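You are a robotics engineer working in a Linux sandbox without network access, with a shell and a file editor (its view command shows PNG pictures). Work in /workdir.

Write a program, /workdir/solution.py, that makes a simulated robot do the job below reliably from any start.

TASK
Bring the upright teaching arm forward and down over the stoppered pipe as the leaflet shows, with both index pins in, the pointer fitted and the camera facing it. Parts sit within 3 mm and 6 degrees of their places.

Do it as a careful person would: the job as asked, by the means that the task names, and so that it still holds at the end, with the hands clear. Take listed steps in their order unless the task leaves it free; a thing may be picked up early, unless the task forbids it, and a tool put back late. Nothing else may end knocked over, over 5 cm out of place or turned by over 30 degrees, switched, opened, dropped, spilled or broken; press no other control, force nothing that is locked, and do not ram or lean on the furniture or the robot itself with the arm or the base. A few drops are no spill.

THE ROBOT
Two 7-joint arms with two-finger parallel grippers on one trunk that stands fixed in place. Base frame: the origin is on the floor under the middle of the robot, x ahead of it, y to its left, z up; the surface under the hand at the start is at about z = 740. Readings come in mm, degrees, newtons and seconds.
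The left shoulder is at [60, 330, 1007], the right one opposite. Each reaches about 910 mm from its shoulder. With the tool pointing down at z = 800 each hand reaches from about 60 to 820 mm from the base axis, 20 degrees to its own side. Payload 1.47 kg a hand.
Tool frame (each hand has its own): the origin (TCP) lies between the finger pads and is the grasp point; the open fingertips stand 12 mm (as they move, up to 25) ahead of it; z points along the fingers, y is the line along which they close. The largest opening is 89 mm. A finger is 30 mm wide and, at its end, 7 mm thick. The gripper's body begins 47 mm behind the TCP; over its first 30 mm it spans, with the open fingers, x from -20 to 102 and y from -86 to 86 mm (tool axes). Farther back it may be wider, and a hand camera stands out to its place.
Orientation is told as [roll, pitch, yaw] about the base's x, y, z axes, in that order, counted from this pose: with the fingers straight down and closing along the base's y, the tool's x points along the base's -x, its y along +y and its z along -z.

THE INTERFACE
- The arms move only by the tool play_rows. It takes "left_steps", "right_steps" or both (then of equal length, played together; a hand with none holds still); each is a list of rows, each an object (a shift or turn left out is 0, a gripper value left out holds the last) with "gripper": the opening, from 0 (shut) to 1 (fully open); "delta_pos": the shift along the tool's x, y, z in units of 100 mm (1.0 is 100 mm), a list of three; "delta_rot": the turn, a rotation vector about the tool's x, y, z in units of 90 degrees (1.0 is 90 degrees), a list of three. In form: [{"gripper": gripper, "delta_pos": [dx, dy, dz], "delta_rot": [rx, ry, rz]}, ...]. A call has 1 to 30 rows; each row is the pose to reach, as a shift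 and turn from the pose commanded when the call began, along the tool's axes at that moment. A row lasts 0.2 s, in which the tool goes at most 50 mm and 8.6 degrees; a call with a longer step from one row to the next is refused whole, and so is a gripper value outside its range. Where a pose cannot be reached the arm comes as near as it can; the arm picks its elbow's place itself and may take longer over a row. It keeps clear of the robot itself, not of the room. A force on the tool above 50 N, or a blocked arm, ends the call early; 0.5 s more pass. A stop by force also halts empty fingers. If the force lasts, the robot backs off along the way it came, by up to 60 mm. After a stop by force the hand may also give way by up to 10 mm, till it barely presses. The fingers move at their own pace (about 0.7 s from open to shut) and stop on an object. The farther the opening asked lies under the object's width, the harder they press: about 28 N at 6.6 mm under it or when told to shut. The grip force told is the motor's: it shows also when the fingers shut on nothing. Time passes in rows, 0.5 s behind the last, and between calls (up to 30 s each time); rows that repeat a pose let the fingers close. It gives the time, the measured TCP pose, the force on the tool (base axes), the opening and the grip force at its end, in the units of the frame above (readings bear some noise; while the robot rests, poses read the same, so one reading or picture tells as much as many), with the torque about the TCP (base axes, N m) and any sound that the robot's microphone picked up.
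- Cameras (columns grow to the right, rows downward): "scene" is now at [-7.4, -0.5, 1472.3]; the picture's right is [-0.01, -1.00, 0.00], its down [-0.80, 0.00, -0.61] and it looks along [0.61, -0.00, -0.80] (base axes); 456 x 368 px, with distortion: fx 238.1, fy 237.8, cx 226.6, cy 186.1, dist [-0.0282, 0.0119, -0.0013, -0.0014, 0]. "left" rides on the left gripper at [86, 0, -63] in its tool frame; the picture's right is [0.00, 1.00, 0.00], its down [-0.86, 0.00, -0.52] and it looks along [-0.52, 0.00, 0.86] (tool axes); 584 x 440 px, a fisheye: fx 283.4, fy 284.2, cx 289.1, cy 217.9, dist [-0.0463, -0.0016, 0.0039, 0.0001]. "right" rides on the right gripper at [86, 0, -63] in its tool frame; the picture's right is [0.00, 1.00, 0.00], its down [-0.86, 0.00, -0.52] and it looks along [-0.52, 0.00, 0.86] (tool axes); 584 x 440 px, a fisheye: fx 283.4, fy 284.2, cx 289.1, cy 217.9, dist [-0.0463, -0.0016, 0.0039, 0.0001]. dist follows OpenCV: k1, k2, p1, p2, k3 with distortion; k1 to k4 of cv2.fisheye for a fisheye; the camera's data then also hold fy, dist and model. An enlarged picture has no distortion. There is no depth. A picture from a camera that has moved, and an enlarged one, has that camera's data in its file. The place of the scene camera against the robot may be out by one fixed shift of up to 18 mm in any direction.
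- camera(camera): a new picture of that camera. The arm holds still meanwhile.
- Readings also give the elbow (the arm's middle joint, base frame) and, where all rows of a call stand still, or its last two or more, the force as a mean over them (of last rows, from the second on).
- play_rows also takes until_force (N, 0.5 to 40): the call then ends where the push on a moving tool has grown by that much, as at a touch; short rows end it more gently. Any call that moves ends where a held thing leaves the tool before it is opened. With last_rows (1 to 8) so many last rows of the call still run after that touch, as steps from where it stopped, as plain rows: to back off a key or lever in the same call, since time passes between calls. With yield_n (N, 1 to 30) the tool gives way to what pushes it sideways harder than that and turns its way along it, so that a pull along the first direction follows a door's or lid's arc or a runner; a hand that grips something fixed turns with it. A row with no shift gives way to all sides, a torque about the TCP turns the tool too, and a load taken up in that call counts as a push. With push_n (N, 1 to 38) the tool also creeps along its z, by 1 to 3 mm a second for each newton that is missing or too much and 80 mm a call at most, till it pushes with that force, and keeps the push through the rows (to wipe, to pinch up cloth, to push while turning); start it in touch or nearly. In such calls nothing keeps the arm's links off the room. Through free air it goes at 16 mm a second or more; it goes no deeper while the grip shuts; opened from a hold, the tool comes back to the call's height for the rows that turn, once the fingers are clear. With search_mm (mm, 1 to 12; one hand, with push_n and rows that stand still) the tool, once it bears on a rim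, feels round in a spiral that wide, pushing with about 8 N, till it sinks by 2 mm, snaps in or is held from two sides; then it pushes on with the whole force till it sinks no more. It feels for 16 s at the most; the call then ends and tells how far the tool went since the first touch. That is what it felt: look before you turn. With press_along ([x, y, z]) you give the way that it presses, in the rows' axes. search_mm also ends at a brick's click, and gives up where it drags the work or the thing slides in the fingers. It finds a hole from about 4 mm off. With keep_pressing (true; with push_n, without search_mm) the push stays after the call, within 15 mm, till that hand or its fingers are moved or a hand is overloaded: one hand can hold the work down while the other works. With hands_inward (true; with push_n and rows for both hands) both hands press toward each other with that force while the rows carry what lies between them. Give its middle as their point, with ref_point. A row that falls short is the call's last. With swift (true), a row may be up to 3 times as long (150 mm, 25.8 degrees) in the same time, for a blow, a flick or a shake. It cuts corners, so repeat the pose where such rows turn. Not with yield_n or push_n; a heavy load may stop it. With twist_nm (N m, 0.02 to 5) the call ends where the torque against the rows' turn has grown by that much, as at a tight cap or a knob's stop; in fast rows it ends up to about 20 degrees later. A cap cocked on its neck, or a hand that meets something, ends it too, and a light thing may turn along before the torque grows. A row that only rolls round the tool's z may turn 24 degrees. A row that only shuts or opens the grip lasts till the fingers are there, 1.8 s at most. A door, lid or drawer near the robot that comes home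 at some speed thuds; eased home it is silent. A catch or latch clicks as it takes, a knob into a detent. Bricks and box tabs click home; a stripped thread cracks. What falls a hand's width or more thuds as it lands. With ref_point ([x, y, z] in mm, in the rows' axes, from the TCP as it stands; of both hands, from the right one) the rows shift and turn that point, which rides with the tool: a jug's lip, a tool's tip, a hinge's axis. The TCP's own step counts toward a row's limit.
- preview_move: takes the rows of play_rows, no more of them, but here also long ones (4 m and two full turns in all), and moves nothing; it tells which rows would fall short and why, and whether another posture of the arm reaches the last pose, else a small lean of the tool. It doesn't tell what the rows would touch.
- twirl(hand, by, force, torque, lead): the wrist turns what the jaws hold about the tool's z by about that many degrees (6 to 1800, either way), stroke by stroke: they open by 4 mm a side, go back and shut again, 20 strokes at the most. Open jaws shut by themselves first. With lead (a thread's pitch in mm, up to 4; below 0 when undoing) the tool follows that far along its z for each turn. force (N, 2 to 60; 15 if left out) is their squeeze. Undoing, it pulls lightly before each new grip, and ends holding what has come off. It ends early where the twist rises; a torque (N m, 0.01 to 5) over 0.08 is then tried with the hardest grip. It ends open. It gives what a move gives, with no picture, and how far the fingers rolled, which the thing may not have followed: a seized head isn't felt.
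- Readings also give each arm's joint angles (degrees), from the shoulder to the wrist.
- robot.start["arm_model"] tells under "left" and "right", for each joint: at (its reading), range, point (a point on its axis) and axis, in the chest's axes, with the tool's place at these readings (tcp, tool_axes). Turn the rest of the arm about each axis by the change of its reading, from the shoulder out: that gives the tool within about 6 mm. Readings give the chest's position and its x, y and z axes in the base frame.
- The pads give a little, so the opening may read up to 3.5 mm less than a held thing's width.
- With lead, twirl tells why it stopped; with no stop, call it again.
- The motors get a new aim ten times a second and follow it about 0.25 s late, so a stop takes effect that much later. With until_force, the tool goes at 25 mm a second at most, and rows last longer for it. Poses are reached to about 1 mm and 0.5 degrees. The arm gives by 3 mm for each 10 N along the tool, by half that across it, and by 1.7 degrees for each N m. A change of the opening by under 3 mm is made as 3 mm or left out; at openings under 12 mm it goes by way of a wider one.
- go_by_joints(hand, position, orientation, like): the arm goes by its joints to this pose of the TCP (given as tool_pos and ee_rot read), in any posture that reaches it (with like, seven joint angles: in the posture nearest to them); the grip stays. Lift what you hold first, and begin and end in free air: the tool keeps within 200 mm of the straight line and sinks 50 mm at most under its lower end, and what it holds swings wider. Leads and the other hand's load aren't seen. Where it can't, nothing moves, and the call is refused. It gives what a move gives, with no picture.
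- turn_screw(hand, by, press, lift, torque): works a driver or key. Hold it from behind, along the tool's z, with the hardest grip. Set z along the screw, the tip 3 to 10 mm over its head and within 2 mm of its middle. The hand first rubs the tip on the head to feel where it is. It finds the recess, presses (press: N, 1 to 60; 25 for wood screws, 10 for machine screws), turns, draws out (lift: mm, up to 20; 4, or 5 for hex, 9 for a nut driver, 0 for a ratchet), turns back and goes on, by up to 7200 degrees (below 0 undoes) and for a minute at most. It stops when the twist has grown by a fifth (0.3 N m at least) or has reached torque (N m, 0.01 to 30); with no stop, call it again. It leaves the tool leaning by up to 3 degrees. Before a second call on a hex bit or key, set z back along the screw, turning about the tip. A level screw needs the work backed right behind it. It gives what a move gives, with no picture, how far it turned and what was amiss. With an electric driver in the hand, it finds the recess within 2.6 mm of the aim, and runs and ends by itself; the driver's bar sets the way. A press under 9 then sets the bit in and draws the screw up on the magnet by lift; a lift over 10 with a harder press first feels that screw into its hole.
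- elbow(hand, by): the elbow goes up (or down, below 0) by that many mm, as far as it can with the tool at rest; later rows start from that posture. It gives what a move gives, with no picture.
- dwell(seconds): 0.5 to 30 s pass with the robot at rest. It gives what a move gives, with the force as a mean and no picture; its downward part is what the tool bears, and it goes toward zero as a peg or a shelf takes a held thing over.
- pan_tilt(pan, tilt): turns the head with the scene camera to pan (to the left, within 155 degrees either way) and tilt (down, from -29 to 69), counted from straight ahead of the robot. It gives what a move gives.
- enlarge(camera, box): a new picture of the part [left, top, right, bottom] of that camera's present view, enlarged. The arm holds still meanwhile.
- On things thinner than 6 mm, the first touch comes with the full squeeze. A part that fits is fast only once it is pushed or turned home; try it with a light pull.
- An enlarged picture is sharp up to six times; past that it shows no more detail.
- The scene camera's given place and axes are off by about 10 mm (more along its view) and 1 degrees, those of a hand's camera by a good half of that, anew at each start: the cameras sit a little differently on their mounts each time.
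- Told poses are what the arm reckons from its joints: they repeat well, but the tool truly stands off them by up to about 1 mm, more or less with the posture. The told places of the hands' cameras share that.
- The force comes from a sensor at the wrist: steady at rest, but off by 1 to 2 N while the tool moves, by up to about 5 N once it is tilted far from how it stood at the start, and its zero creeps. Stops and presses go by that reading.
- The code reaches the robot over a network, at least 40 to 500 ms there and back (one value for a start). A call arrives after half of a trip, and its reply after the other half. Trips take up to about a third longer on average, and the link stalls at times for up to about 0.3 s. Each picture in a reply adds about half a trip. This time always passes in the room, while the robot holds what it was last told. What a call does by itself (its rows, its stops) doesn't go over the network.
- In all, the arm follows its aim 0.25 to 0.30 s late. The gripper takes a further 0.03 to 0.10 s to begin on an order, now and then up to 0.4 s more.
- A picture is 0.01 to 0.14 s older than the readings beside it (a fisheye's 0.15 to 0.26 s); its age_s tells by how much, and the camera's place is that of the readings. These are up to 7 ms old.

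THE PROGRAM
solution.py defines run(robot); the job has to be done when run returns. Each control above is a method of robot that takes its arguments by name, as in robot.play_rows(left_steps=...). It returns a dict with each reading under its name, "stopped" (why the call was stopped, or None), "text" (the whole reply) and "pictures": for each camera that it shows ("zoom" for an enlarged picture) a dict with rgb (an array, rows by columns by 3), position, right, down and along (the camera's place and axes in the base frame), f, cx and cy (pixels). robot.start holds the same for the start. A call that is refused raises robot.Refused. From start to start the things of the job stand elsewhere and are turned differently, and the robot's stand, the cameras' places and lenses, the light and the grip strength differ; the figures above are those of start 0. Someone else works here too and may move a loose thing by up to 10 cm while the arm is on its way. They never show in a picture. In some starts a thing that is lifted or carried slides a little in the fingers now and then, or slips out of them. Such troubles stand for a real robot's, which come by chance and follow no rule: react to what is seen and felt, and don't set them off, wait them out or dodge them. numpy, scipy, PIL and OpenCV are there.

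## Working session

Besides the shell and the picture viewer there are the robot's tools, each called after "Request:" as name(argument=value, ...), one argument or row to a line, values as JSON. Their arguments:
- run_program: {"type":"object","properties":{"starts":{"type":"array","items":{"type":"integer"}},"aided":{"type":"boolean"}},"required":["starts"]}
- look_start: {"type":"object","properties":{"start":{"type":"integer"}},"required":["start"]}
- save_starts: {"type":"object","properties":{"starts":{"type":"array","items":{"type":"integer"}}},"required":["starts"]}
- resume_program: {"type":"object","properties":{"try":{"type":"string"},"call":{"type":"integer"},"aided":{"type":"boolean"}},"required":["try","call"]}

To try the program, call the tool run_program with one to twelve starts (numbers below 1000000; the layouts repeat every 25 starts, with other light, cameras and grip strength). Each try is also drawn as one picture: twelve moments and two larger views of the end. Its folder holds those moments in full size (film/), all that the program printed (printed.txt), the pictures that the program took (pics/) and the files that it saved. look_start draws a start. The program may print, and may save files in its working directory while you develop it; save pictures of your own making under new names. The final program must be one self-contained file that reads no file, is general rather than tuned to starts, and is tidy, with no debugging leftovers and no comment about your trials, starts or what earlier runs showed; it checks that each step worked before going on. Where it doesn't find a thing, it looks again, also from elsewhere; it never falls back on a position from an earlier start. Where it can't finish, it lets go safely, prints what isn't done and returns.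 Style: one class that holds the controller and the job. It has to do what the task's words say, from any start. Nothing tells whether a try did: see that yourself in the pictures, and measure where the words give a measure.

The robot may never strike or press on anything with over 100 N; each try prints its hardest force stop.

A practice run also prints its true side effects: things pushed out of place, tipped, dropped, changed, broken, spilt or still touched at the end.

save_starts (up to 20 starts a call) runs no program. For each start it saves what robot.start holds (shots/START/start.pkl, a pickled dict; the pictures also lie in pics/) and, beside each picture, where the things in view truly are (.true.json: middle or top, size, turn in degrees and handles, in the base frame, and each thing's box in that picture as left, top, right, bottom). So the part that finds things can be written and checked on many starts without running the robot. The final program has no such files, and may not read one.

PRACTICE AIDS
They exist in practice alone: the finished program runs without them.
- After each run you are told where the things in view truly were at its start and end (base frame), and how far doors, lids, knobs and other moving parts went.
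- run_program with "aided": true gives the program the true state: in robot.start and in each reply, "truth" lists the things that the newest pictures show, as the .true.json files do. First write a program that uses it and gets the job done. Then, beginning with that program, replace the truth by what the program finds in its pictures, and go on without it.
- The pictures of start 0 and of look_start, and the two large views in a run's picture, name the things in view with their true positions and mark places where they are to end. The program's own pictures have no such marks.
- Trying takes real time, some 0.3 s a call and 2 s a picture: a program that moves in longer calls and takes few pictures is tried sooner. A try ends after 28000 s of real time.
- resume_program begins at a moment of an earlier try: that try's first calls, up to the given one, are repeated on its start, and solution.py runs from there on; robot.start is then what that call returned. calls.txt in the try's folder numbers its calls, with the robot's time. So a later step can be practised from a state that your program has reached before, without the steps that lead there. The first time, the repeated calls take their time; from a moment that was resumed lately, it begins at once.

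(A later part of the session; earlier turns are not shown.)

```bash
cd /workdir && cat src/f_job.py
```

```text
    # ------------------------------------------------------------------------ picking things up

    def find(self, name):
        """The place of a loose part. If none is known, looks under the hand and then round the bench."""
        kind, _, side = SEATS[name]
        below = apply(inv(self.kit), self.tool(self.hand)[:3, 3]) * (1, 1, 0)
        spots = [(x, y, 0) for y in (-170, 60, -400, 290) for x in (-200, 60)]
        looks = [(hand, spot, heading, 20, 400) for headings in ((5, -5), (70, -70)) for spot in spots
                 for hand, heading in zip(HANDS, headings) if (spot[1] > -100) == (hand == 'left')]
        looks.sort(key=lambda look: look[0] != self.hand)
        for look in [(self.hand, below, heading, 25, 300) for heading in (0, 70, -70)] + looks:
            if any(old[1] == kind for old in self.loose):
                break
            self.use(look[0])
            if self.look_from(*look[1:]):
                self.survey(self.snap())
        found = [old for old in self.loose if old[1] == kind]
        if not found:
            self.phantoms = []
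            raise RuntimeError(f'the {kind} was not found')
        return max(found, key=lambda old: old[0] + old[2][1, 3] / (700 if side == 'left' else -700))[2]

    def grasps(self, hand, kind, place, bodies):
        """The grasps that have room, each with its opening, the handiest first."""
        axis, options = place[:3, 2], []
        if kind == 'camera':
            lines = [min(place[:3, :2].T, key=lambda line: abs(line[2]) - 0.3 * (line @ place[:3, 0]))]
        elif abs(axis[2]) > 0.9:
            lines = [turn(Z, yaw) @ Y for yaw in range(0, 180, 15 if axis[2] > 0 else 30)]
        else:
            skews = (0, 28, -28, 52, -52) if kind in ('pin', 'pointer') else (0,)
            lines = [turn(Z, skew) @ np.cross(Z, axis) for skew in skews]
            lines += [axis] * bool(abs(axis[2]) < 0.2 and kind != 'pointer')
        ready = abs(axis[2]) < 0.9 if kind == 'pin' else axis[2] > 0.9  # it need not be tipped on the way
        tilts = (0, 7, -7, 15, -15, 35, -35, 55, -55) if ready else (20, -20, 40, -40, 0, 60, -60)
        bodies = bodies + solids(moved(place, [shape for shape in PARTS[kind]['shapes'] if shape[1] == 'plain']))
        for line, sign, tilt in product(lines, (1, -1), tilts):
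            across = sign * unit(line * (1, 1, 0))
            for play, aside, offset in FITTINGS.get(kind, SNUG):
                tool = grasp_of(kind, place, across, tilt, aside, offset)
                held = inv(tool) @ place
                if ready and any(offset) or not sound(kind, held) or self.spare(hand, pose(Z * 55) @ tool) < 0:
                    continue
                opening = girth(kind, held) + play
                room = self.leeway([tool @ pose((0, 0, -back)) for back in (0, 30, 65)], opening, bodies)
                if room > 4:
                    cost = (4 * max(12 - room, 0) + 60 / play + abs(aside) + norm(offset) / 2 + apart(self.aim[hand], tool)[1] / 20
                            + abs(tilt) * (2 if ready else 0.1) + 60 * abs(across @ axis) + 60 * by_shaft(kind, held) + 140 * askew(held))
                    if kind == 'pointer' and not ready:  # its tip is seen best if it points ahead
                        cost += angle_between(held[:3, 2], -Z) / 2
                    options.append((cost, ((across, tilt, aside, offset), opening)))
                    if room >= 12:
                        break
        return [grasp for _, grasp in sorted(options, key=lambda option: option[0])]

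    def plan_pick(self, name, place):
        """A hand, a grasp, an opening and a route, or None; if it can be, the grasp also suits the seat."""
        kind, _, first = SEATS[name]
        hands, grasps = (first, HANDS[first == 'left']), {}
        for rest, hand in product([None] + rests_of(kind), hands):
            bodies, around = self.obstacles(hand, place), self.obstacles(hand)
            if hand not in grasps:
                grasps[hand] = dict(enumerate(self.grasps(hand, kind, place, bodies)))
            for index, (grasp, opening) in list(grasps[hand].items()):
                tool = grasp_of(kind, place, *grasp)
                held, lifted = inv(tool) @ place, pose(Z * 55) @ tool
                goals = [tool @ pose((0, 0, -65)), tool, lifted]
                if not self.postures(hand, goals, around):
                    del grasps[hand][index]
                    continue
                placings = self.placings(hand, name, held, lifted, bodies, rest)
                points = self.hull(max(opening, self.state[hand + '_opening']))
                route = placings and self.route(hand, self.joints(hand), goals, points, around)
                if route is None:
                    del grasps[hand][index]
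                elif route and self.plan_placing(hand, route[2], kind, held, placings, bodies):
                    return hand, grasp, opening, route
        return None

    def examine(self, kind, place, pictures, lean=0.5):
        """Fits a loose part to close pictures, as it was thought to be and in the other ways it may rest.

        Gives its place and the share of its outline that bears this out.
        """
        middle = middle_of(kind, place)
        guesses = [guess for picture in pictures for _, sort, guess in self.detect(picture)
                   if sort == kind and norm(middle_of(kind, guess) - middle) < 35]
        things = []
        for guess in guesses + [place]:
            spin = 0 if abs(guess[2, 2]) > 0.99 and kind != 'camera' else 10
            frame, play = pose(middle_of(kind, guess)), lean + (kind == 'pointer')
            things += [(kind, frame @ pose(axes=turn(Z, yaw)) @ inv(frame) @ guess, frame,
                        (5, 5, 0.4 * lean, play, play, spin)) for yaw in (0, -spin, spin, 180)[:4 if spin else 1]]
        fits = (self.refine(pictures, [thing], reaches=(7, 4, 2, 1)) for thing in things)
        found = best_fit((fit for fit in fits if self.possible(kind, fit.places[0])), 0.85)
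        if found is None:
            return place, 0
        reverse = kind == 'camera' and reversed_camera(pictures, found.places[0])
        return found.places[0] @ pose(axes=turn(Z, 180 * reverse)), found.shares[0]

    def study(self, kind, place):
        """Looks at a doubtful part from several sides. Gives its place, or None if it is not there."""
        middle, wide, close = middle_of(kind, place), [], []
        spot = apply(inv(self.kit), middle)
        self.use('left' if middle[1] > -100 else 'right')
        sides = (0, 55), (70, 30), (-70, 30), (0, 30), (140, 20), (-140, 20), (40, 55)
        for distance, side in product((200, 320), sides):
            if len(close) < 3 and self.look_from(spot, *side, distance):
                wide.append(self.snap())
                close += self.zoom((middle, 140))
        place, share = self.examine(kind, place, close, 12)
        self.phantoms += [middle] * bool(share < 0.35)
        self.forget(middle)
        self.survey(*wide)
        if share < 0.35:
            return None
        self.forget(middle_of(kind, place))
        self.loose.append((1, kind, place))
        return place

    def take(self, name, grasp, opening, place):
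        """Feels its way to a grasp and shuts the fingers on the part. Tells whether it has it."""
        kind, hover, held = SEATS[name][0], self.aim[self.hand], inv(grasp) @ place
        self.slide(grasp @ pose((0, 0, -45)))
        if self.slide(grasp, 4, until_force=6) or not self.close_on(girth(kind, held), 13 * askew(held)):
            self.set_fingers(opening)
            self.slide(hover)
            return False
        self.name, self.kind, self.source = name, kind, place
        self.held = inv(self.tool(self.hand)) @ place
        return True

    def fetch(self, name):
        """Finds a part, looks at it again from just above, and picks it up."""
        kind, studied = SEATS[name][0], None
        for _ in range(8):
            place = self.find(name)
            plan = self.plan_pick(name, place)
            if plan is None and place is studied:
                self.forget(middle_of(kind, place))
                raise RuntimeError(f'the {kind} lies out of reach')
            if plan is None:
                self.park()
                studied = self.study(kind, place)
                continue
            hand, (across, *manner), opening, route = plan
            self.use(hand)
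            self.travel(route, opening)
            middle = middle_of(kind, place)
            seen, share = self.examine(kind, place, self.zoom((middle, 130)))
            if share < 0.55:
                if place is not studied:
                    studied = self.study(kind, place)
                    continue
                seen = place
            self.forget(middle)
            self.loose.append((0.9, kind, seen))
            twist = apart(seen, place)[1] if kind == 'camera' else angle_between(seen[:3, 2], place[:3, 2])
            if norm(middle_of(kind, seen) - middle) > 15 or twist > 20:
                continue
            if kind == 'camera' or abs(seen[2, 2]) < 0.9:
                across = unit(spin_of(seen @ inv(place)) @ across)
            grasp = grasp_of(kind, seen, across, *manner)
            if self.leeway([grasp], opening, self.obstacles(hand, seen)) < 2:
                continue
            if self.take(name, grasp, opening, seen):
                self.forget(middle_of(kind, seen))
                self.shift(Z * 55, 8)
                return
            print(f'The fingers missed the {kind}.')
            studied = self.study(kind, seen)
        raise RuntimeError(f'the {kind} could not be picked up')

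    # ------------------------------------------------------------------------ putting things in

    def free_spot(self, bodies):
        """A spot on the bench in front of the kit, with room all round and within both hands' reach."""
        spots = apply(self.kit, box((-160, -200, -240), range(-400, 120, 40), (0,)))
        bodies = [body for body in bodies if body[2][2] > self.kit[2, 3]]
        return max(spots, key=lambda spot: clearance(spot + Z * 10, bodies, 110) - abs(spot[1]) / 8)

    def placings(self, hand, name, held, start, bodies, rest):
        """Poses for a held part that leave the hand room: in its seat or, given a rest, so on the bench.

        Each comes with the way out of it, its depth, and how far short of it the hand has to let go.
        """
        (kind, depth, side), seat = SEATS[name], seat_of(name, self.kit, self.angles)
        if rest is None:
            spins = () if makeshift(kind, held) else range(0, 360, 360 if kind == 'camera' else 15)
            targets, out = [seat @ pose(axes=turn(Z, spin)) for spin in spins], seat[:3, 2]
        else:
            spot, depth, out = self.free_spot(bodies), 0, Z
            if kind != 'camera':  # a round part may roll till the hand is uppermost
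                up = (start @ held)[2] if askew(held) else -held[2]
                roll = np.arctan2(rest[2, 1], rest[2, 0]) - np.arctan2(up[1], up[0])
                rest = rest @ pose(axes=turn(Z, np.degrees(roll)))
            targets = [pose(spot, turn(Z, yaw)) @ rest for yaw in range(0, 360, 15)]
        options, handy = [], seat[:3, 2] if kind == 'pin' else Y if side == 'left' else -Y
        for target in targets:
            tool = target @ inv(held)
            overlook = ((tool @ self.eye[hand])[:3, 3] - target[:3, 3]) @ out - depth
            spare, lean = self.spare(hand, pose(out * 50) @ tool), angle_between(tool[:3, 2], -Z)
            if spare < 0 or (lean > 96 or overlook < 25 if rest is None else lean > 72):
                continue
            for short in SHORTS.get(kind, (0,)) if rest is None else (0,):
                room = self.leeway([pose(out * d) @ tool for d in (short, short + 25)],
                                   girth(kind, held) + 8, bodies)
                if room > (3.5 if self.held is None else 3):
                    cost = (4 * max(14 - room, 0) + apart(start, tool)[1] / 10 + lean + 6 * short
                            + angle_between(target[:3, 2], handy) / 2 + max(120 - spare, 0) / 6)
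                    options.append((cost, (target, out, depth, short)))
                    break
        return [placing for _, placing in sorted(options, key=lambda option: option[0])]

    def plan_placing(self, hand, joints, kind, held, placings, bodies):
        """The first placing that the arm can reach, and the route to just before it; or None."""
        points = self.hull(girth(kind, held), kind, held)
        for target, out, depth, short in placings[:12]:
            tool = target @ inv(held)
            goals = [pose(out * (depth + 22)) @ tool, tool, pose((out if depth else -tool[:3, 2]) * 50) @ tool]
            route = self.route(hand, joints, goals, points, bodies, laden=True)
            if route:
                return (target, short), route
        return None

    def carry(self, rests):
        """Takes the held part to just before its seat or, given rests, over a place to put it down.

        Gives its goal and how far short of that the hand has to let go, or None.
        """
        hand, bodies = self.hand, self.obstacles(self.hand)
        choices = [self.placings(hand, self.name, self.held, self.aim[hand], bodies, rest)
                   for rest in rests or [None]]
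        for placings in choices + [[(self.source, Z, 25, 0)]] * bool(rests):
            plan = self.plan_placing(hand, self.joints(hand), self.kind, self.held, placings, bodies)
            if plan:
                self.travel(plan[1])
                return plan[0]
        return None

    def sight(self, name=None):
        """Measures how the part sits in the fingers and, in the same picture, where its seat is.

        Gives that seat, or None if no seat is named or the part is not made out.
        """
        kind, tool = self.kind, self.tool(self.hand)
        wide, narrow = spreads = np.array([(3, 1.5, 3, 1, 6, 1.5), (0.7, 1.5, 0.5, 1, 1.5, 1)])
        if kind == 'pin':  # its six-sided knob is held by two corners or by two flats
            roll = np.degrees(np.arctan2(self.held[1, 1], self.held[1, 0])) + 30 * (self.opening() < 17.3)
            self.held = self.held @ pose(axes=turn(Z, roll))
            spreads[:, 3 + np.argmax(abs(self.held[:3, 2]))] = 15
        if kind == 'pointer':  # a small swivel of it hardly shows
            narrow[4] = 0.5
        place = tool @ self.held
        frame = pose(middle_of(kind, place), tool[:3, :3])
        spots, others = [(frame[:3, 3] + place[:3, 3]) / 2], []
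        if name:
            spots.append(apply(seat_of(name, self.kit, self.angles), (0, 0, SEATS[name][1])))
        if name == 'stopper':
            pipe = seat_of('pipe', self.kit, self.angles)
            others = [('pipe', pipe, pipe, (1.5, 1.5, 0.3, 0, 0, 0))]
        pictures = self.zoom((np.mean(spots, axis=0), 80 + norm(spots[0] - spots[-1])))

        def fit(slip, spread):
< truncated lines 265-314 >
...f it. Gives the seat."""
        depth = SEATS[name][1]
        for gaps in ((12,), (9, 3)):
            seat = self.sight(name)
            if seat is None:
                self.put_down()
                raise RuntimeError(f'the {name} could not be made out in the fingers')
            off = self.in_hand(seat)
            spin = EYE if name == 'camera' else spin_of(off)
            for gap in gaps:
                goal = seat @ pose((0, 0, min(depth + gap, off[2, 3])), spin)
                self.slide(goal @ inv(self.held), gap / 2)
        return seat

    def threaded(self):
        """Whether a picture shows the held pointer so far down its tube that it will slide home by itself."""
        seat = self.sight('pointer')
        return seat is not None and self.in_hand(seat)[2, 3] < 65 and self.in_hand(seat)[2, 2] > 0.99

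    def feed(self, name, short=0):
        """Feeds the held part straight into its seat and lets go.

        Pins and pointer have tapered tips and are only pushed; the rest feel for the hole if they catch.
        """
        (kind, depth, _), seat = SEATS[name], self.line_up(name)
        out = seat[:3, 2]

        def gap():
            return self.in_hand(seat)[2, 3]

        self.fitted[name] = pose((0, 0, short))
        try:
            if kind == 'pointer':
                self.shift(out * (short + 2.5 - gap()), 2.5, until_force=3)
            else:
                self.shift(out * (short + 0.3 - gap()), 1.5, until_force=6 if kind == 'pin' else 4)
                if gap() > 3.5 and kind != 'pin':
                    self.drive([self.aim[self.hand]] * 4, push_n=6, search_mm=3,
                               press_along=(-self.held[:3, 2]).tolist())
            if not (self.threaded() if kind == 'pointer' else gap() < short + 3.5):
                self.shift(out * (depth + 22 - gap()), 5)
                del self.fitted[name]
                raise RuntimeError(f'the {name} did not go in')
            self.fitted[name], self.held = pose((0, 0, gap()), spin_of(self.in_hand(seat))), None
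        finally:
            if self.held is None:
                self.set_fingers(self.opening() + 9)
                self.shift(out * 20, 8)
                self.shift(out * 30)

    def inspect(self, name):
        """Looks how a part sits in its seat, if need be from other sides too.

        Gives the seat as seen, or None if the part is not there.
        """
        (kind, depth, _), sign = SEATS[name], 1 if self.hand == 'left' else -1
        seat, expected = seat_of(name, self.kit, self.angles), self.fitted[name]
        middle = middle_of(kind, seat @ expected)
        spread = (0.5, 0.5, 3, 3, 3, 20) if kind == 'pin' else (0.6, 0.6, 2, 1.2, 1.2, 4 * (kind == 'camera'))
        guesses = [expected] + [pose((0, 0, gap), spin_of(expected)) for gap in range(0, depth - 3, 5)]
        for view in (None, (10 * sign, 50, 200), (45 * sign, 35, 200)):
            if view and not self.look_from(apply(inv(self.kit), middle), *view):
                continue
            pictures, frame = self.zoom((middle, 110)), seat @ pose((0, 0, depth - 6))
            found = best_fit((self.refine(pictures, [(kind, seat @ guess, frame, spread)], KIT_PLAY, but=[name])
                              for guess in guesses), 0.7)
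            if found.shares[0] > 0.5:
                seen = seat_of(name, found.kit, found.angles)
                self.fitted[name], self.angles = inv(seen) @ found.places[0], found.angles
                if kind != 'camera' or not reversed_camera(pictures, found.places[0]):
                    return seen
                self.loose.append((1, kind, found.places[0] @ pose(axes=turn(Z, 180))))
                break
        print(f'The {name} is not in its seat as it should be.')
        del self.fitted[name]
        return None

    def return_to(self, name, grips, openings):
        """Brings a hand to behind a part that is not home, for the handiest of some poses against its seat.

        Gives that pose.
        """
        kind, seat = SEATS[name][0], seat_of(name, self.kit, self.angles)
        behind = seat @ pose(misfit(kind, self.fitted[name]) + 45 * Z)
        for hand in (self.hand, HANDS[self.hand == 'left']):
            bodies, options = self.obstacles(hand, name), []
            for grip in grips:
                room = min(self.leeway([seat @ grip], opening, bodies) for opening in openings)
                if room > 3:
                    options.append((8 * max(14 - room, 0) + apart(self.aim[hand], behind @ grip)[1] / 5, grip))
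            points = self.hull(max(*openings, self.state[hand + '_opening']))
            for _, grip in sorted(options, key=lambda option: option[0])[:12]:
                route = self.route(hand, self.joints(hand), [behind @ grip, seat @ grip], points, self.obstacles(hand))
                if route:
                    self.use(hand)
                    self.travel(route)
                    return grip
        raise RuntimeError(f'the {name} cannot be reached in its seat')

    def press(self, name):
        """Pushes a pin home with the side of the shut fingers, rising so as to lift its drooping knob."""
        side = pose((0, -18, 71), np.c_[Z, X, Y])
        grip = self.return_to(name, [pose(axes=turn(Z, spin)) @ side for spin in range(0, 360, 10)], [0])
        seat = self.inspect(name)
        if seat is not None:
            out, home, gap = seat[:3, 2], seat @ grip, self.fitted[name][2, 3] + 4
            self.set_fingers(0)
            self.slide(pose((out - 0.4 * Z) * gap) @ home, 6, until_force=6)
            self.slide(pose(-out) @ home, 1.5, until_force=5)
            self.fitted[name] = pose(axes=spin_of(self.fitted[name]))
            self.shift(out * 45, 8)
            self.set_fingers(35)

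    def reseat(self, name):
        """Takes hold of a part that is not home, from behind, and feeds it in."""
        kind, depth, _ = SEATS[name]
        width, (along, inset) = girth(kind, pose(axes=turn(Z, 90))), PARTS[kind]['grip']
        grips = [pose((0, 0, fingertip(width) + along - inset), turn(Z, spin) @ DOWN) @ pose((aside, 0, 0))
                 for aside, spin in product((0, 6), range(90, 450, 180 if kind == 'camera' else 10))]
        grip = self.return_to(name, grips, (width + 8, width + 18))
        self.set_fingers(width + 18)
        seat = self.inspect(name)
        if seat is None:
            return
        off = self.fitted[name]
        entered = off[2, 3] < depth - 3
        place = seat @ pose(misfit(kind, off) * (Z if entered else 1))
        if not self.take(name, place @ grip, width + 18, place):
            raise RuntimeError(f'the fingers missed the {name}')
        del self.fitted[name]
        if not entered:
            self.shift(seat[:3, 2] * 20, 5)
        self.feed(name)

    def check_fall(self, name):
        """Looks whether a part that slipped out close to its seat has fallen into it."""
        lost, self.lost, self.phantoms = self.lost, None, []
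        if norm((lost - seat_of(name, self.kit, self.angles))[:2, 3]) < 60:
            self.fitted[name] = pose((0, 0, SEATS[name][1] / 2))
            if name == 'pointer':  # its weight may have turned the joints
                self.true_up()
            self.inspect(name)

    def install(self, name):
        """Fits a part, from wherever it is now, and sees that it is home."""
        if self.lost is not None:
            self.check_fall(name)
        for tolerance in (1.8, 1.8, 2.3, 2.8, 2.8):
            if name not in self.fitted:
                self.feed(name, self.bring(name))
            if self.inspect(name) is not None:
                self.loose = [old for old in self.loose if old[1] in self.wanted()]
                off = self.fitted[name]
                x, y, gap = misfit(SEATS[name][0], off)
                if gap < tolerance and np.hypot(x, y) < 3 and angle_between(off[:3, 2], Z) < 3 + tolerance:
                    return
                (self.press if SEATS[name][0] == 'pin' else self.reseat)(name)
        raise RuntimeError(f'the {name} does not stay in its seat')

    # ------------------------------------------------------------------- setting the kit's joints

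    def measure(self):
        """Reads the kit's joint angles from the front, searching if they are not as expected."""
        self.use('right')
        self.look_from((0, -90, 135), 0, 80, 230)
        spots = [(frame[:3, 3], 120) for frame in link_frames(self.kit, self.angles)]
        pictures, expected = [self.snap()] + self.zoom(*spots), self.angles
        changes = [step * sign * axis for step in range(6, 80, 7) for sign in (-1, 1) for axis in EYE]
        for guess in expected + np.array([(0, 0, 0), (2, 2, 0), *changes]):
            if (guess > -12).all() and (guess < (57, 97, 97)).all():
                self.angles = guess
                _, self.angles, _, shares = self.refine(
                    pictures, kit_spread=(1, 1, 1, 0.1, 0.1, 0.1, 3, 3, 5), reaches=(8, 5, 3, 1.5, 0.8))
                if shares[1:].min() > 0.4:
                    return
        self.angles = expected
        raise RuntimeError("the teaching arm's joints could not be read")

    def aims(self):
        """The angles to set now; the arm gives a little as the pins and the pointer go in."""
        return ANGLES - SETTLING * ('pointer' not in self.fitted)

    def swing(self, joint):
        """Takes a link by its sides and turns it to the leaflet's angle."""
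        self.use('right')
        hand, aims = self.hand, self.aims()
        wanted = np.where(np.arange(3) <= joint, aims + self.lead * EYE[joint], self.angles)
        # Always ending the same way round makes the lag repeat; a pinned joint has little play for that.
        run_up = np.where(EYE[joint], ANGLES - ((3, 3, 4) if 'shoulder pin' in self.fitted else 5), wanted)
        stages = np.vstack([np.linspace(self.angles, run_up, int(abs(run_up - self.angles).max() / 2.5) + 2),
                            np.linspace(run_up, wanted, 3)[1:]])
        depth, radii, width = ((-3, (75,), 40), (32, (64, 58), 31.5), (0, (17,), 24))[joint]
        opening, options = width + 16, []
        checks = [(a, self.obstacles(hand, angles=a)) for a in np.linspace(self.angles, wanted, 3)]
        for radius, roll, tilt in product(radii, (0, 180), (0, -10, 10, -20, 20)):
            grip = pose((depth, 0, radius), turn(X, roll) @ turn(Y, tilt - 90) @ DOWN) @ pose((0, 0, -17))
            room = min(self.leeway([link_frames(self.kit, a)[joint] @ grip @ pose((0, 0, d)) for d in (0, -50)],
                                   opening, bodies) for a, bodies in checks)
            if room > 3:
                options.append((abs(tilt) + 4 * max(12 - room, 0) + roll / 20, grip))
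        for _, grip in sorted(options, key=lambda option: option[0]):
            arc = [link_frames(self.kit, a)[joint] @ grip for a in stages]
            hover, away = arc[0] @ pose((0, 0, -60)), arc[-1] @ pose((0, 0, -95))
            route = self.route(hand, self.joints(hand), [hover, *arc[::3], arc[-1], away],
                               self.hull(max(opening, self.opening())), checks[0][1])
            if route:
                break
        else:
            raise RuntimeError(f'the {JOINTS[joint]} is out of reach')
        self.travel(route, opening)
        if self.slide(arc[0], 5, until_force=6) or not self.close_on(width):
            self.set_fingers(opening)
            self.slide(hover)
            self.measure()
            raise RuntimeError(f'the fingers missed the {JOINTS[joint]}')
        stopped = self.drive(arc[1:] + arc[-1:] * 2, until_force=15)
        self.angles = stages[np.argmin([apart(t, self.tool(hand))[1] for t in arc])] if stopped else wanted
        self.set_fingers(width + 6)
        self.set_fingers(opening)
        self.shift(self.aim[hand][:3, 2] * -95)
        self.measure()
        if not stopped:
            self.lead[joint] = np.clip(self.lead[joint] + 0.9 * (aims - self.angles)[joint], -2, 2)

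    def flaw(self, angles):
        """How far these angles, or the pointer's ends with them, are from the aims: 1 is as far as will do."""
        ends, aimed = (apply(link_frames(self.kit, a)[2], [(0, 0, -30), (0, 0, 70)]) for a in (angles, self.aims()))
        return max(*abs(angles - self.aims()) / (0.8, 1, 1.8), *norm(ends - aimed, axis=1) / (1.8, 2.6))

    def true_up(self):
        """Corrects the joint that matters most, till the arm stands as the leaflet says."""
        self.measure()
        for leniency in (1, 1, 1, 1, 1.2, 1.2, 1.5, 1.5, 2):
            if self.flaw(self.angles) < leniency:
                return
            gains = [self.flaw(np.where(axis, self.aims(), self.angles)) for axis in EYE]
            far = np.flatnonzero(abs(self.angles - self.aims()) > 1.8)
            self.swing(far[0] if len(far) else np.argmin(gains))
        raise RuntimeError("the teaching arm's joints do not stay at their angles")

    # ------------------------------------------------------------------------------- the job

    def prepare(self):
        for hand in HANDS:
            self.hand = hand
            self.go_by_joints(PARKED[hand], EASY_JOINTS)
        self.hand = None
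        self.find_kit()
        self.calibrate()

    def persist(self, step, *arguments):
        """Does a step, trying again from what is then seen if it goes wrong."""
        for _ in range(5):
            try:
                return step(*arguments)
            except self.troubles as trouble:
                print(f'Trying again: {trouble}.')
        return step(*arguments)

    def steps(self):
        """The name, the method and the arguments of each step, in the leaflet's order."""
        steps = [('finding the kit', self.prepare)]
        steps += [(name, self.install, name) for name in ('pipe', 'stopper')]
        steps += [(name, self.swing, joint) for joint, name in enumerate(JOINTS)]
        steps += [('joint angles', self.true_up)]
        steps += [(name, self.install, name) for name in ('shoulder pin', 'elbow pin')]
        steps += [('joint angles', self.true_up), ('pointer', self.install, 'pointer')]
        steps += [('joint angles', self.true_up), ('camera', self.install, 'camera')]
        return steps

    def work(self):
        steps = self.steps()
        try:
            while steps:
                self.persist(*steps[0][1:])
                steps.pop(0)
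            print('The teaching arm is set up.')
        except self.troubles as trouble:
            print(f'Giving up: {trouble}. Not done: {", ".join(step[0] for step in steps)}.')
        self.stand_back()

    def stand_back(self):
        """Puts down what is still held and takes the hand clear."""
        try:
            if self.held is not None:
                self.put_down()
            self.park()
        except self.troubles as trouble:
            print(f'The hand could not be taken clear: {trouble}.')


def run(robot):
    TeachingArmJob(robot).work()
```

```bash
cd /workdir && sed -n 262,318p src/f_job.py
```

```text
        pictures = self.zoom((np.mean(spots, axis=0), 80 + norm(spots[0] - spots[-1])))

        def fit(slip, spread):
            thing = kind, frame @ nudge(np.array(slip)) @ inv(frame) @ place, frame, spread
            if name == 'pointer':
                return self.refine(pictures, [thing], KIT_PUSHED, (8, 5, 3, 1.5, 0.8), but=[name])
            return self.refine(pictures, [thing] + others, KIT_PLAY if name else KIT_FIXED,
                               but=[other[0] for other in others])

        found = best_fit((fit(slip, wide) for slip in SLIPS), 0.62)
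        if found.shares[0] < 0.4:
            return None
        if angle_between(found.places[0][:3, 2], place[:3, 2]) < 4:  # only clear slips are believed
            slide = apply(inv(frame), middle_of(kind, found.places[0]))
            found = fit((*slide * (norm(slide) > 2.5), 0, 0, 0), narrow)
        self.held, self.angles = inv(tool) @ found.places[0], found.angles
        if name:
            return found.places[1] @ pose((0, 0, 28)) if others else seat_of(name, found.kit, found.angles)
        return None

    def put_down(self):
        """Stands the held part on a free spot of the bench, or else back where it was taken."""
        kind, placing = self.kind, self.carry(rests_of(self.kind))
        if placing is None:
            raise RuntimeError(f'there is nowhere to put the {kind}')
        self.sight()
        spin = EYE if kind == 'camera' else spin_of(self.in_hand(placing[0]))
        tool = placing[0] @ pose(axes=spin) @ inv(self.held)
        if not self.slide(pose(Z * 6) @ tool, 5, until_force=5):
            self.slide(pose(Z * -4) @ tool, 0.8, until_force=2.5)
        self.held = None
        self.set_fingers(self.opening() + 5)
        self.set_fingers(self.opening() + 20)
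        self.shift(tool[:3, 2] * -65, 10)
        self.loose.append((1, kind, placing[0]))

    def bring(self, name):
        """Gets a part to just before its seat. Gives how far short of home the hand has to let go."""
        for _ in range(4):
            if self.held is None:
                self.fetch(name)
            placing = self.carry(None)
            if placing:
                return placing[1]
            self.put_down()
        raise RuntimeError(f'no grip on the {name} reaches its seat')

    def in_hand(self, seat):
        """The held part's pose against a seat."""
        return inv(seat) @ self.tool(self.hand) @ self.held

    def line_up(self, name):
        """Brings the held part in line with its seat, no deeper than just short of it. Gives the seat."""
        depth = SEATS[name][1]
        for gaps in ((12,), (9, 3)):
            seat = self.sight(name)
            if seat is None:
```

```bash
cd /workdir && cat src/a_head.py src/b_models.py
```

```text
"""Sets up the teaching arm as its leaflet shows.

Order of work: pipe, stopper, upper arm, forearm, wrist, two index pins, pointer, mast camera.
Things are found by fitting their outlines to the hand cameras' pictures, and every route is
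played through on a model of the arm before it is driven. Lengths are mm, angles degrees.
"""
from collections import Counter, namedtuple
from functools import lru_cache
from itertools import product

import cv2
import numpy as np
from numpy.linalg import inv, norm
from scipy.optimize import least_squares
from scipy.spatial import ConvexHull
from scipy.spatial.transform import Rotation

# ---------------------------------------------------------------------------------- geometry

X, Y, Z = EYE = np.eye(3)


def turn(axis, angle):
    """Rotation matrix about a unit axis."""
    x, y, z = axis
    k = np.array([[0, -z, y], [z, 0, -x], [-y, x, 0]])
    a = np.radians(angle)
    return EYE + np.sin(a) * k + (1 - np.cos(a)) * k @ k


def pose(place=(0, 0, 0), axes=EYE):
    """4 x 4 transform."""
    t = np.eye(4)
    t[:3, :3], t[:3, 3] = axes, place
    return t


def nudge(six):
    """Transform of a shift and a rotation vector."""
    angle = norm(six[3:6])
    return pose(six[:3], turn(six[3:6] / angle, angle) if angle else EYE)


def bearings(axes):
    """Roll, pitch and yaw of a rotation matrix."""
    yaw = np.degrees(np.arctan2(axes[1, 0], axes[0, 0]))
    rest = turn(Z, -yaw) @ axes
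    return [*np.degrees(np.arctan2((-rest[1, 2], -rest[2, 0]), (rest[1, 1], rest[0, 0]))).tolist(), float(yaw)]


def apply(t, points):
    return np.asarray(points, float) @ t[:3, :3].T + t[:3, 3]


def unit(vector):
    return vector / norm(vector)


def angle_between(a, b):
    return np.degrees(np.arccos(np.clip(a @ b, -1, 1)))


def apart(a, b):
    """Distance and angle between two poses."""
    cosine = (np.trace(a[:3, :3].T @ b[:3, :3]) - 1) / 2
    return norm(a[:3, 3] - b[:3, 3]), np.degrees(np.arccos(np.clip(cosine, -1, 1)))


def sweep(a, b, step=40.0):
    """Evenly spaced poses from a (left out) to b."""
    shift = b[:3, 3] - a[:3, 3]
    spin = Rotation.from_matrix(a[:3, :3].T @ b[:3, :3]).as_rotvec(degrees=True)
    count = int(max(norm(shift) / step, norm(spin) / 8)) + 1
    return [pose(share * shift) @ a @ nudge(np.r_[0, 0, 0, share * spin])
            for share in np.arange(1, count + 1) / count]


def box(xs, ys, zs):
    return np.array(list(product(xs, ys, zs)), float)


def drum(radius, ends, axis=2, at=(0, 0), sides=20):
    """Corners of a prism along a coordinate axis; with one end, of a flat disc."""
    a = np.arange(sides) * 2 * np.pi / sides
    rims = [np.insert(np.c_[at[0] + r * np.cos(a), at[1] + r * np.sin(a)], axis, end, axis=1)
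            for r, end in zip(np.broadcast_to(radius, len(ends)), ends)]
    return np.vstack(rims)


def chamfered(radius, low, high, cut, sides=20):
    """Corners of a prism along z with its rims cut."""
    return drum((radius - cut, radius, radius, radius - cut), (low, low + cut, high - cut, high), sides=sides)


def moved(t, shapes):
    """A shape is the corners of a convex body and its colour; one with no colour only hides."""
    return [(apply(t, corners), colour) for corners, colour in shapes]


def solid(corners):
    """Face planes and bounds of a convex body; None for a flat one."""
    if len(corners) < 6 or np.linalg.svd(corners - corners.mean(0), compute_uv=False)[2] < 1e-6:
        return None
    return np.unique(ConvexHull(corners).equations.round(5), axis=0), corners.min(0), corners.max(0)


def solids(shapes):
    return [body for body in (solid(corners) for corners, _ in shapes) if body]


def skin(corners, gap):
    """Points spread over the faces of an eight-cornered body."""
    cell = corners.reshape(2, 2, 2, 3)
    counts = [int(norm(np.diff(cell, axis=k), axis=-1).max() / gap) + 2 for k in range(3)]
    grid = box(*(np.linspace(0, 1, n) for n in counts))
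    grid = grid[((grid == 0) | (grid == 1)).any(1)]
    u, v, w = (np.c_[1 - share, share] for share in grid.T)
    return np.einsum('ni,nj,nk,ijkc->nc', u, v, w, cell)


def clearance(points, bodies, most=40.0):
    """Least distance from the points to the bodies, counted up to a limit."""
    points = points.reshape(-1, 3)
    first, last = points.min(0), points.max(0)
    for faces, low, high in bodies:
        if (first < high + most).all() and (last > low - most).all():
            near = points[((points > low - most) & (points < high + most)).all(1)]
            if len(near):
                most = max(0, min(most, (near @ faces[:, :3].T + faces[:, 3]).max(1).min()))
    return most


def hidden(origin, points, body, margin=0.5, short=4.0):
    """Which of the points lie behind a body, seen from the origin."""
    faces, low, high = body
    lengths = norm(points - origin, axis=1)
    rays = (points - origin) / lengths[:, None]
    middle = (low + high) / 2 - origin
    near = middle @ middle - (rays @ middle) ** 2 < (norm(high - low) / 2 + margin) ** 2
    slope = rays[near] @ faces[:, :3].T
    cut = (margin - faces[:, :3] @ origin - faces[:, 3]) / np.where(abs(slope) < 1e-9, 1e-9, slope)
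    enter = np.where(slope <= -1e-9, cut, 0).max(1, initial=0)
    leave = np.where(slope > -1e-9, cut, np.inf).min(1, initial=np.inf)
    near[near] = enter < np.minimum(leave, lengths[near] - short)
    return near


# ------------------------------------------------------------------------------------ models

HANDS = ('left', 'right')
DOWN = np.diag([-1.0, 1.0, -1.0])  # tool axes with the fingers straight down
WIDEST = 88.9
PARKED = {hand: pose((280, 400 * side, 1130), turn(Z, 60 * side) @ DOWN)
          for hand, side in zip(HANDS, (1, -1))}
EASY_JOINTS = np.array([-18, -46, 0, 127, 0, 98, -138.0])  # either arm as it is parked
JOINT_LIMITS = np.array([(-90, -75, -75, 40, -165, 15, -169), (125, 95, 75, 152, 165, 150, 169)])
LEVERS = np.array([12, 12, 10, 10, 6, 6, 3])  # about how far a degree of each joint moves the hand
ARM_LENGTH, LINK_RADIUS = 642, 55  # from shoulder to wrist with the elbow at its limit
WRIST_ASIDE, WRIST_BEHIND = 76, 247  # where the wrist is against the TCP
TABLE = 740.0

# The kit's frame has its origin on the table under the shoulder, and x along the joints' axes.
ANGLES = np.array([40.0, 70.0, 70.0])
SETTLING = np.array([0.35, 0.3, 0])
KIT_PLAY = (1.2, 1.2, 1.2, 0, 0, 0, 0.6, 0.8, 1.5)  # how far a close look may move the kit and its joints
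KIT_PUSHED = (2, 2, 2, 0.3, 0.3, 0.3, 2, 2, 2)  # the same, where a part that caught may have moved them
KIT_FIXED = (0,) * 9
JOINTS = ('upper arm', 'forearm', 'wrist')
PLATE, RING, SOCKET = 12.0, (0.0, -164.7), (45.0, -215.0)
ON_PLATE = ((-70, -240), (70, 60))
BENCH = ((-420, -560), (290, 470))
SHOULDER_HOLE = pose((-22, 0, 82), turn(X, 40)) @ pose((0, 0, 30))
ELBOW_HOLE = pose((11, 0, 110), turn(X, 70)) @ pose((0, 0, 30))
BUSHING = [(drum(7.5, (-0.6,), 0), 'yellow'), (drum(3.7, (-0.7,), 0), 'dark')]
BASE = [
    (box((-70, 70), (-240, 60), (0, PLATE)), None),
    (box((-69.8, 69.8), (-239, 60), (PLATE,)), 'warm'),
    *((box((x - 1.5, x + 1.5), (-240, 60), (12.1,)), 'dark') for x in (-50, -25, 0, 25, 50)),
    *((drum(5, (PLATE, 15.5), at=at, sides=12), 'dark')
      for at in ((-60, 50), (-60, -230), (60, 50), (60, -150))),
    (drum(22, (PLATE, 19.8), at=RING), 'dark'),
    (box((-11.9, 11.9), (-11.9, 11.9), (PLATE, 29.7)) + (*SOCKET, 0), 'blue'),
    (box((-5.5, 5.5), (-5.5, 5.5), (29.9,)) + (*SOCKET, 0), 'dark'),
    (drum(42, (PLATE, 17)), None), (drum(36, (17, 36)), None), (drum(36.2, (36, 41)), 'red'),
    (drum(41.2, (-22, -12), 0, (0, 82), 24), 'plain'), (drum(11.9, (-25.4, -22), 0, (0, 82)), 'dark'),
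    (drum(26, (12, 22), 0, (0, 82)), None), (drum(19, (22, 56), 0, (0, 82)), None),
    *moved(SHOULDER_HOLE, BUSHING)]
LINKS = [
    [(np.vstack([drum(17.9, (-11.4, 11), 0), drum(21, (-11.4, 11), 0, (0, 110))]), 'plain'),
     (drum(12.9, (-14.2, -11.5), 0, (0, 110)), 'red'), (drum(41, (11.1, 21), 0, (0, 110), 24), 'plain'),
     *moved(ELBOW_HOLE, BUSHING)],
    [(np.vstack([drum(18, (22, 42), 0), drum(14, (22, 42), 0, (0, 100))]), 'plain'),
     (drum(15, (42, 56), 0), None), (drum(11, (10, 22), 0, (0, 100)), None)],
    [(drum(11.9, (-11.8, 29.7)), 'dark'), (drum(12.2, (24, 29)), 'red'), (drum(4.5, (-12,)), 'dark')]]
LEAFLET = [(np.vstack([box((-7, 170), (-217, 217), (0,)), box((140, 170), (-217, 217), (270,))]), None)]
HOLDER = [(box((-22, 22), (-21, 89), (0, 28)), 'plain')]
FURNITURE = [(box(*sides), None) for sides in (
    ((-460, 400), (-1200, 500), (-100, -6)),  # bench top
    ((330, 500), (-1200, 900), (0, 900)),  # wall
    ((-350, 400), (490, 900), (-100, 350)),  # tool chest
    ((-200, 400), (-1200, -580), (0, 70)), ((100, 400), (-1200, -570), (0, 330)))]  # air trainer
HEAD_MAST = [(box((-150, 40), (-70, 70), (600, 1550)), None)]
HAND_BOX = [(box((-60, 150), (-90, 90), (-320, 20)), None)]
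JOINT_BALL = drum((45, 105, 105, 45), (-100, -40, 40, 100), sides=8)

CAMERA_HEAD = np.vstack([box(*np.outer((24, 11, 10) - 1.8 * (1 - axis), (-1, 1))) for axis in EYE])

# A part's frame has its origin at the end that goes in first, and z from there to where it is
# gripped. body: its coloured shape; grip: how far along z, and how far the fingertips reach past
# that; rests: (pitch, roll, odds) as it may stand or lie, the handiest first.
PARTS = {
    'pipe': dict(
        shapes=[(chamfered(16, 0, 36, 0.4), 'grey'), (drum(12.5, (36.1,)), 'dark'), (drum(12.5, (-0.1,)), 'dark')],
        body=0, colour='dark', grip=(23, 9), rests=[(0, 0, 1), (90, 0, 0.9)]),
    'stopper': dict(
        shapes=[(drum((11.1, 12.1), (0, 8)), 'shade'), (chamfered(16, 8, 17, 0.5), 'lime'),
                (drum(11.1, (-0.1,)), 'shade'), (drum(15.8, (7.9,)), 'shade')],
        body=1, colour='lime', grip=(12.5, 4), rests=[(0, 0, 1), (60, 0, 0.9), (90, 0, 0.9), (180, 0, 0.9)]),
    'pin': dict(
        shapes=[(drum((1.2, 2.9, 2.9), (0, 3, 28)), 'plain'), (chamfered(9.5, 28, 56, 1, 6), 'yellow')],
        body=1, colour='yellow', grip=(59, 7), rests=[(90, 0, 1), (180, 0, 0.8)]),
    'pointer': dict(
        shapes=[(drum((0.5, 3.9, 3.9), (0, 6, 83)), 'plain'), (chamfered(9, 83, 105, 1), 'red')],
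        body=1, colour='red', grip=(94, 8.5), rests=[(0, 0, 1), (86, 0, 0.9)]),
    'camera': dict(
        shapes=[(box((-4.9, 4.9), (-4.9, 4.9), (0, 50)), 'plain'), (CAMERA_HEAD + 60 * Z, 'dark'),
                *((drum(5.5, (11, 12.8), 1, (x, 60), 12), 'cyan') for x in (-13, 13))],
        body=1, colour='dark', grip=(60, 9),
        rests=[(0, 0, 1), (90, 0, 1), (90, 180, 0.9), (69, 90, 0.85), (69, 270, 0.85), (180, 0, 0.8)])}
# How a part may have slid and swivelled between the fingers, in the tool's axes, the least first.
SLIPS = sorted(((x, 0, z, 0, swivel, 0) for x in (0, -7, 7) for z in (0, 6, -6) for swivel in (0, -14, 14, -28, 28)),
               key=lambda slip: norm(np.divide(slip, (1, 1, 1, 2, 2, 2))))
# How the fingers may be fitted round a part, the best way first: their play, how far aside they
# stand, and how far from its usual grip they hold it (a camera by a wing, a pointer by its shaft).
SNUG = [(play, aside, (0, 0, 0)) for play, aside
        in ((22, 0), (11, 0), (6, 0), (6, 4), (6, -4), (6, 8), (6, -8), (10, 12), (10, -12))]
FITTINGS = {'camera': SNUG + [(14, 0, (x, 0, 0)) for x in (9, -9, 17, -17)],
            'pointer': SNUG + [(play, 0, (0, 0, z)) for z in (-45, -62, -78) for play in (16, 8)]}
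# How far short of home the fingers may let go: a pin is pushed on, and the pointer drops by itself.
SHORTS = {'pin': (0, 11, 12.5, 14.5, 17), 'pointer': (0, 8, 16)}
# What is fitted: its kind, how deep it goes into its seat, and the hand that does it best.
SEATS = {'pipe': ('pipe', 8, 'left'), 'stopper': ('stopper', 8, 'left'),
         'shoulder pin': ('pin', 28, 'left'), 'elbow pin': ('pin', 28, 'left'),
         'pointer': ('pointer', 83, 'right'), 'camera': ('camera', 18, 'right')}


def length(postures):
    """A measure of the way through some postures, with a little added for each stop."""
    return (norm(np.diff(postures, axis=0) * LEVERS, axis=1) + 30).sum()


def levelled(kit):
    """A pose set down flat on the table."""
    return pose((*kit[:2, 3], TABLE), spin_of(kit))


def link_frames(kit, angles):
    frames = [kit]
    for length, angle in zip((82, 110, 100), angles):
        frames.append(frames[-1] @ pose((0, 0, length), turn(X, angle)))
    return frames[1:]


def kit_shapes(kit, angles):
    frames = [kit] + link_frames(kit, angles)
    return [shape for t, shapes in zip(frames, [BASE] + LINKS) for shape in moved(t, shapes)]


def seat_of(name, kit, angles):
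    """Where a part belongs."""
    upper, _, wrist = link_frames(kit, angles)
    inward, pointer = pose((28, 0, 0), turn(Y, -90)), wrist @ pose((0, 0, 71), turn(X, 180))
    raised = max(0, kit[2, 3] + PLATE + 45 - pointer[2, 3])  # under a low arm it stands on the stopper
    return {'pipe': kit @ pose((*RING, PLATE)), 'stopper': kit @ pose((*RING, PLATE + 28)),
            'shoulder pin': kit @ SHOULDER_HOLE @ inward, 'elbow pin': upper @ ELBOW_HOLE @ inward,
            'pointer': pointer @ pose((0, 0, raised)),
            'camera': kit @ pose((*SOCKET, PLATE))}[name]


def fingertip(opening):
    """How far the fingertips stand ahead of the TCP."""
    return np.interp(opening, [0, 13, 27, 45, 67, 89], [25, 25.5, 25.4, 23.8, 19.8, 12.5])


def hand_shapes(opening):
    """Gripper body and fingers in the tool's frame."""
    tip, half = fingertip(opening), opening / 2
    bodies = [box((-22, 33), (-54, 54), (-150, -44))]
    link = box((-15, 15), (half / 2, half * 0.8 + 54), (tip - 62, tip - 40))
    link[1::2, 1] = np.tile([half, half + 16], 2)
    finger = (box((-15, 15), (half, half + 7.5), (tip - 48, tip)),
              box((-10, 10), (half, half + 14), (tip - 50, tip - 10)),
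              link, box((-15, 15), (half / 2, half * 0.8 + 54), (-85, tip - 62)))
    bodies += [corners * (1, side, 1) for side in (1, -1) for corners in finger]
    return [(corners, None) for corners in bodies]


@lru_cache(maxsize=None)
def hand_points(opening, gap):
    """Points on the gripper and its camera."""
    body, *fingers = (corners for corners, _ in hand_shapes(opening))
    camera = box((72, 114), (-17, 17), (-100, -58)), box((30, 80), (-10, 10), (-150, -90))
    return np.vstack([skin(corners, gap) for corners in fingers]
                     + [skin(corners, max(gap, 14)) for corners in (body, *camera)])


def resting(kind, pitch, roll):
    """A part's pose as it lies on a level top, with its body over the origin."""
    t = pose(axes=turn(X, pitch) @ turn(Z, roll))
    floor = corners_of(kind, t)[:, 2].min() - (4 if (kind, pitch) == ('pointer', 0) else 0)
    return pose((*-middle_of(kind, t)[:2], -floor)) @ t


def rests_of(kind):
    """The poses in which a part can be put down; the pointer stands only in its holder."""
    return [resting(kind, pitch, roll) for pitch, roll, _ in PARTS[kind]['rests'][kind == 'pointer':]]


def middle_of(kind, place):
    return apply(place, PARTS[kind]['shapes'][PARTS[kind]['body']][0].mean(0))


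def misfit(kind, off):
    """How far a part's body is from its place, given its pose against its seat."""
    return middle_of(kind, off) - middle_of(kind, pose())


def spin_of(t):
    """The part of a turn that is about z."""
    return turn(Z, np.degrees(np.arctan2(t[1, 0] - t[0, 1], t[0, 0] + t[1, 1])))


def corners_of(kind, place):
    return np.vstack([corners for corners, _ in moved(place, PARTS[kind]['shapes'])])


def by_shaft(kind, held):
    """Whether a part is held far from its body, given its pose in the tool's frame."""
    return kind == 'pointer' and norm(middle_of(kind, held) - 20 * Z) > 30


def askew(held):
    """Whether a part is pinched by its corners."""
    return 0.35 < abs(held[1, 2]) < 0.9


def makeshift(kind, held):
    """Whether a grip will only do to take a part to a better spot."""
    return askew(held) or by_shaft(kind, held)


def girth(kind, held):
    """How wide a part is between the fingers."""
    shapes = [shape for shape in PARTS[kind]['shapes'] if shape[1] != 'plain' or abs(held[1, 2]) > 0.9]
    return 7.8 if by_shaft(kind, held) else np.ptp(np.vstack([corners for corners, _ in moved(held, shapes)])[:, 1])


def sound(kind, held):
    """Whether the pads would get a proper hold of a part."""
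    body = PARTS[kind]['shapes'][PARTS[kind]['body']][0]
    if by_shaft(kind, held):  # they have to shut clear of the knob
        return not askew(held) and clearance(hand_points(8, 6), [solid(apply(held, body))]) > 4
    x, y, _ = middle_of(kind, held)
    if kind not in ('pin', 'pointer') or abs(held[1, 2]) > 0.9:
        return abs(x) < 22 and (abs(y) < 4 or abs(held[1, 2]) > 0.9)
    x, _, z = apply(held, np.outer(np.arange(body[:, 2].min() + 0.5, body[:, 2].max()), Z)).T
    return np.count_nonzero((abs(x) < 15) & (z < 24.5)) >= 8  # so many mm of the knob's length


def grasp_of(kind, place, across, tilt, aside, offset):
    """Tool pose that closes along a level line on a resting part, leaning about that line."""
    (along, inset), corners = PARTS[kind]['grip'], corners_of(kind, place)
    slant = abs(across @ place[:3, 2])
    point = apply(place, along * Z + offset)
    if slant > 0.9:  # by its ends
        point = (corners.min(0) + corners.max(0)) / 2
    elif kind == 'pin' and (tilt or slant > 0.35):
        point = middle_of(kind, place)
    axes = turn(across, tilt) @ np.c_[np.cross(Z, across), across, -Z]
    # A leaning pad reaches the part with its lower corner, which has to stay off the bench.
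    slope, height = axes[2, 0], point[2] - corners[:, 2].min() - 1.5
    if kind == 'pointer' and place[2, 2] < 0.9:  # it may lie across a step
        height = min(height, 4 if any(offset) else 7.5)
    shift = aside + np.sign(slope) * max(9 * abs(slope), 15 - height / (2 * abs(slope) + 1e-9))
    inset = min(inset, (height + shift * slope - 15 * abs(slope)) / -axes[2, 2])
    tool = pose(point, axes) @ pose((shift, 0, inset - 25))
    return tool @ pose((0, 0, 25 - fingertip(girth(kind, inv(tool) @ place))))


def within(points, bounds):
    flat = np.asarray(points)[..., :2]
    return ((flat > bounds[0]) & (flat < bounds[1])).all(-1)
```

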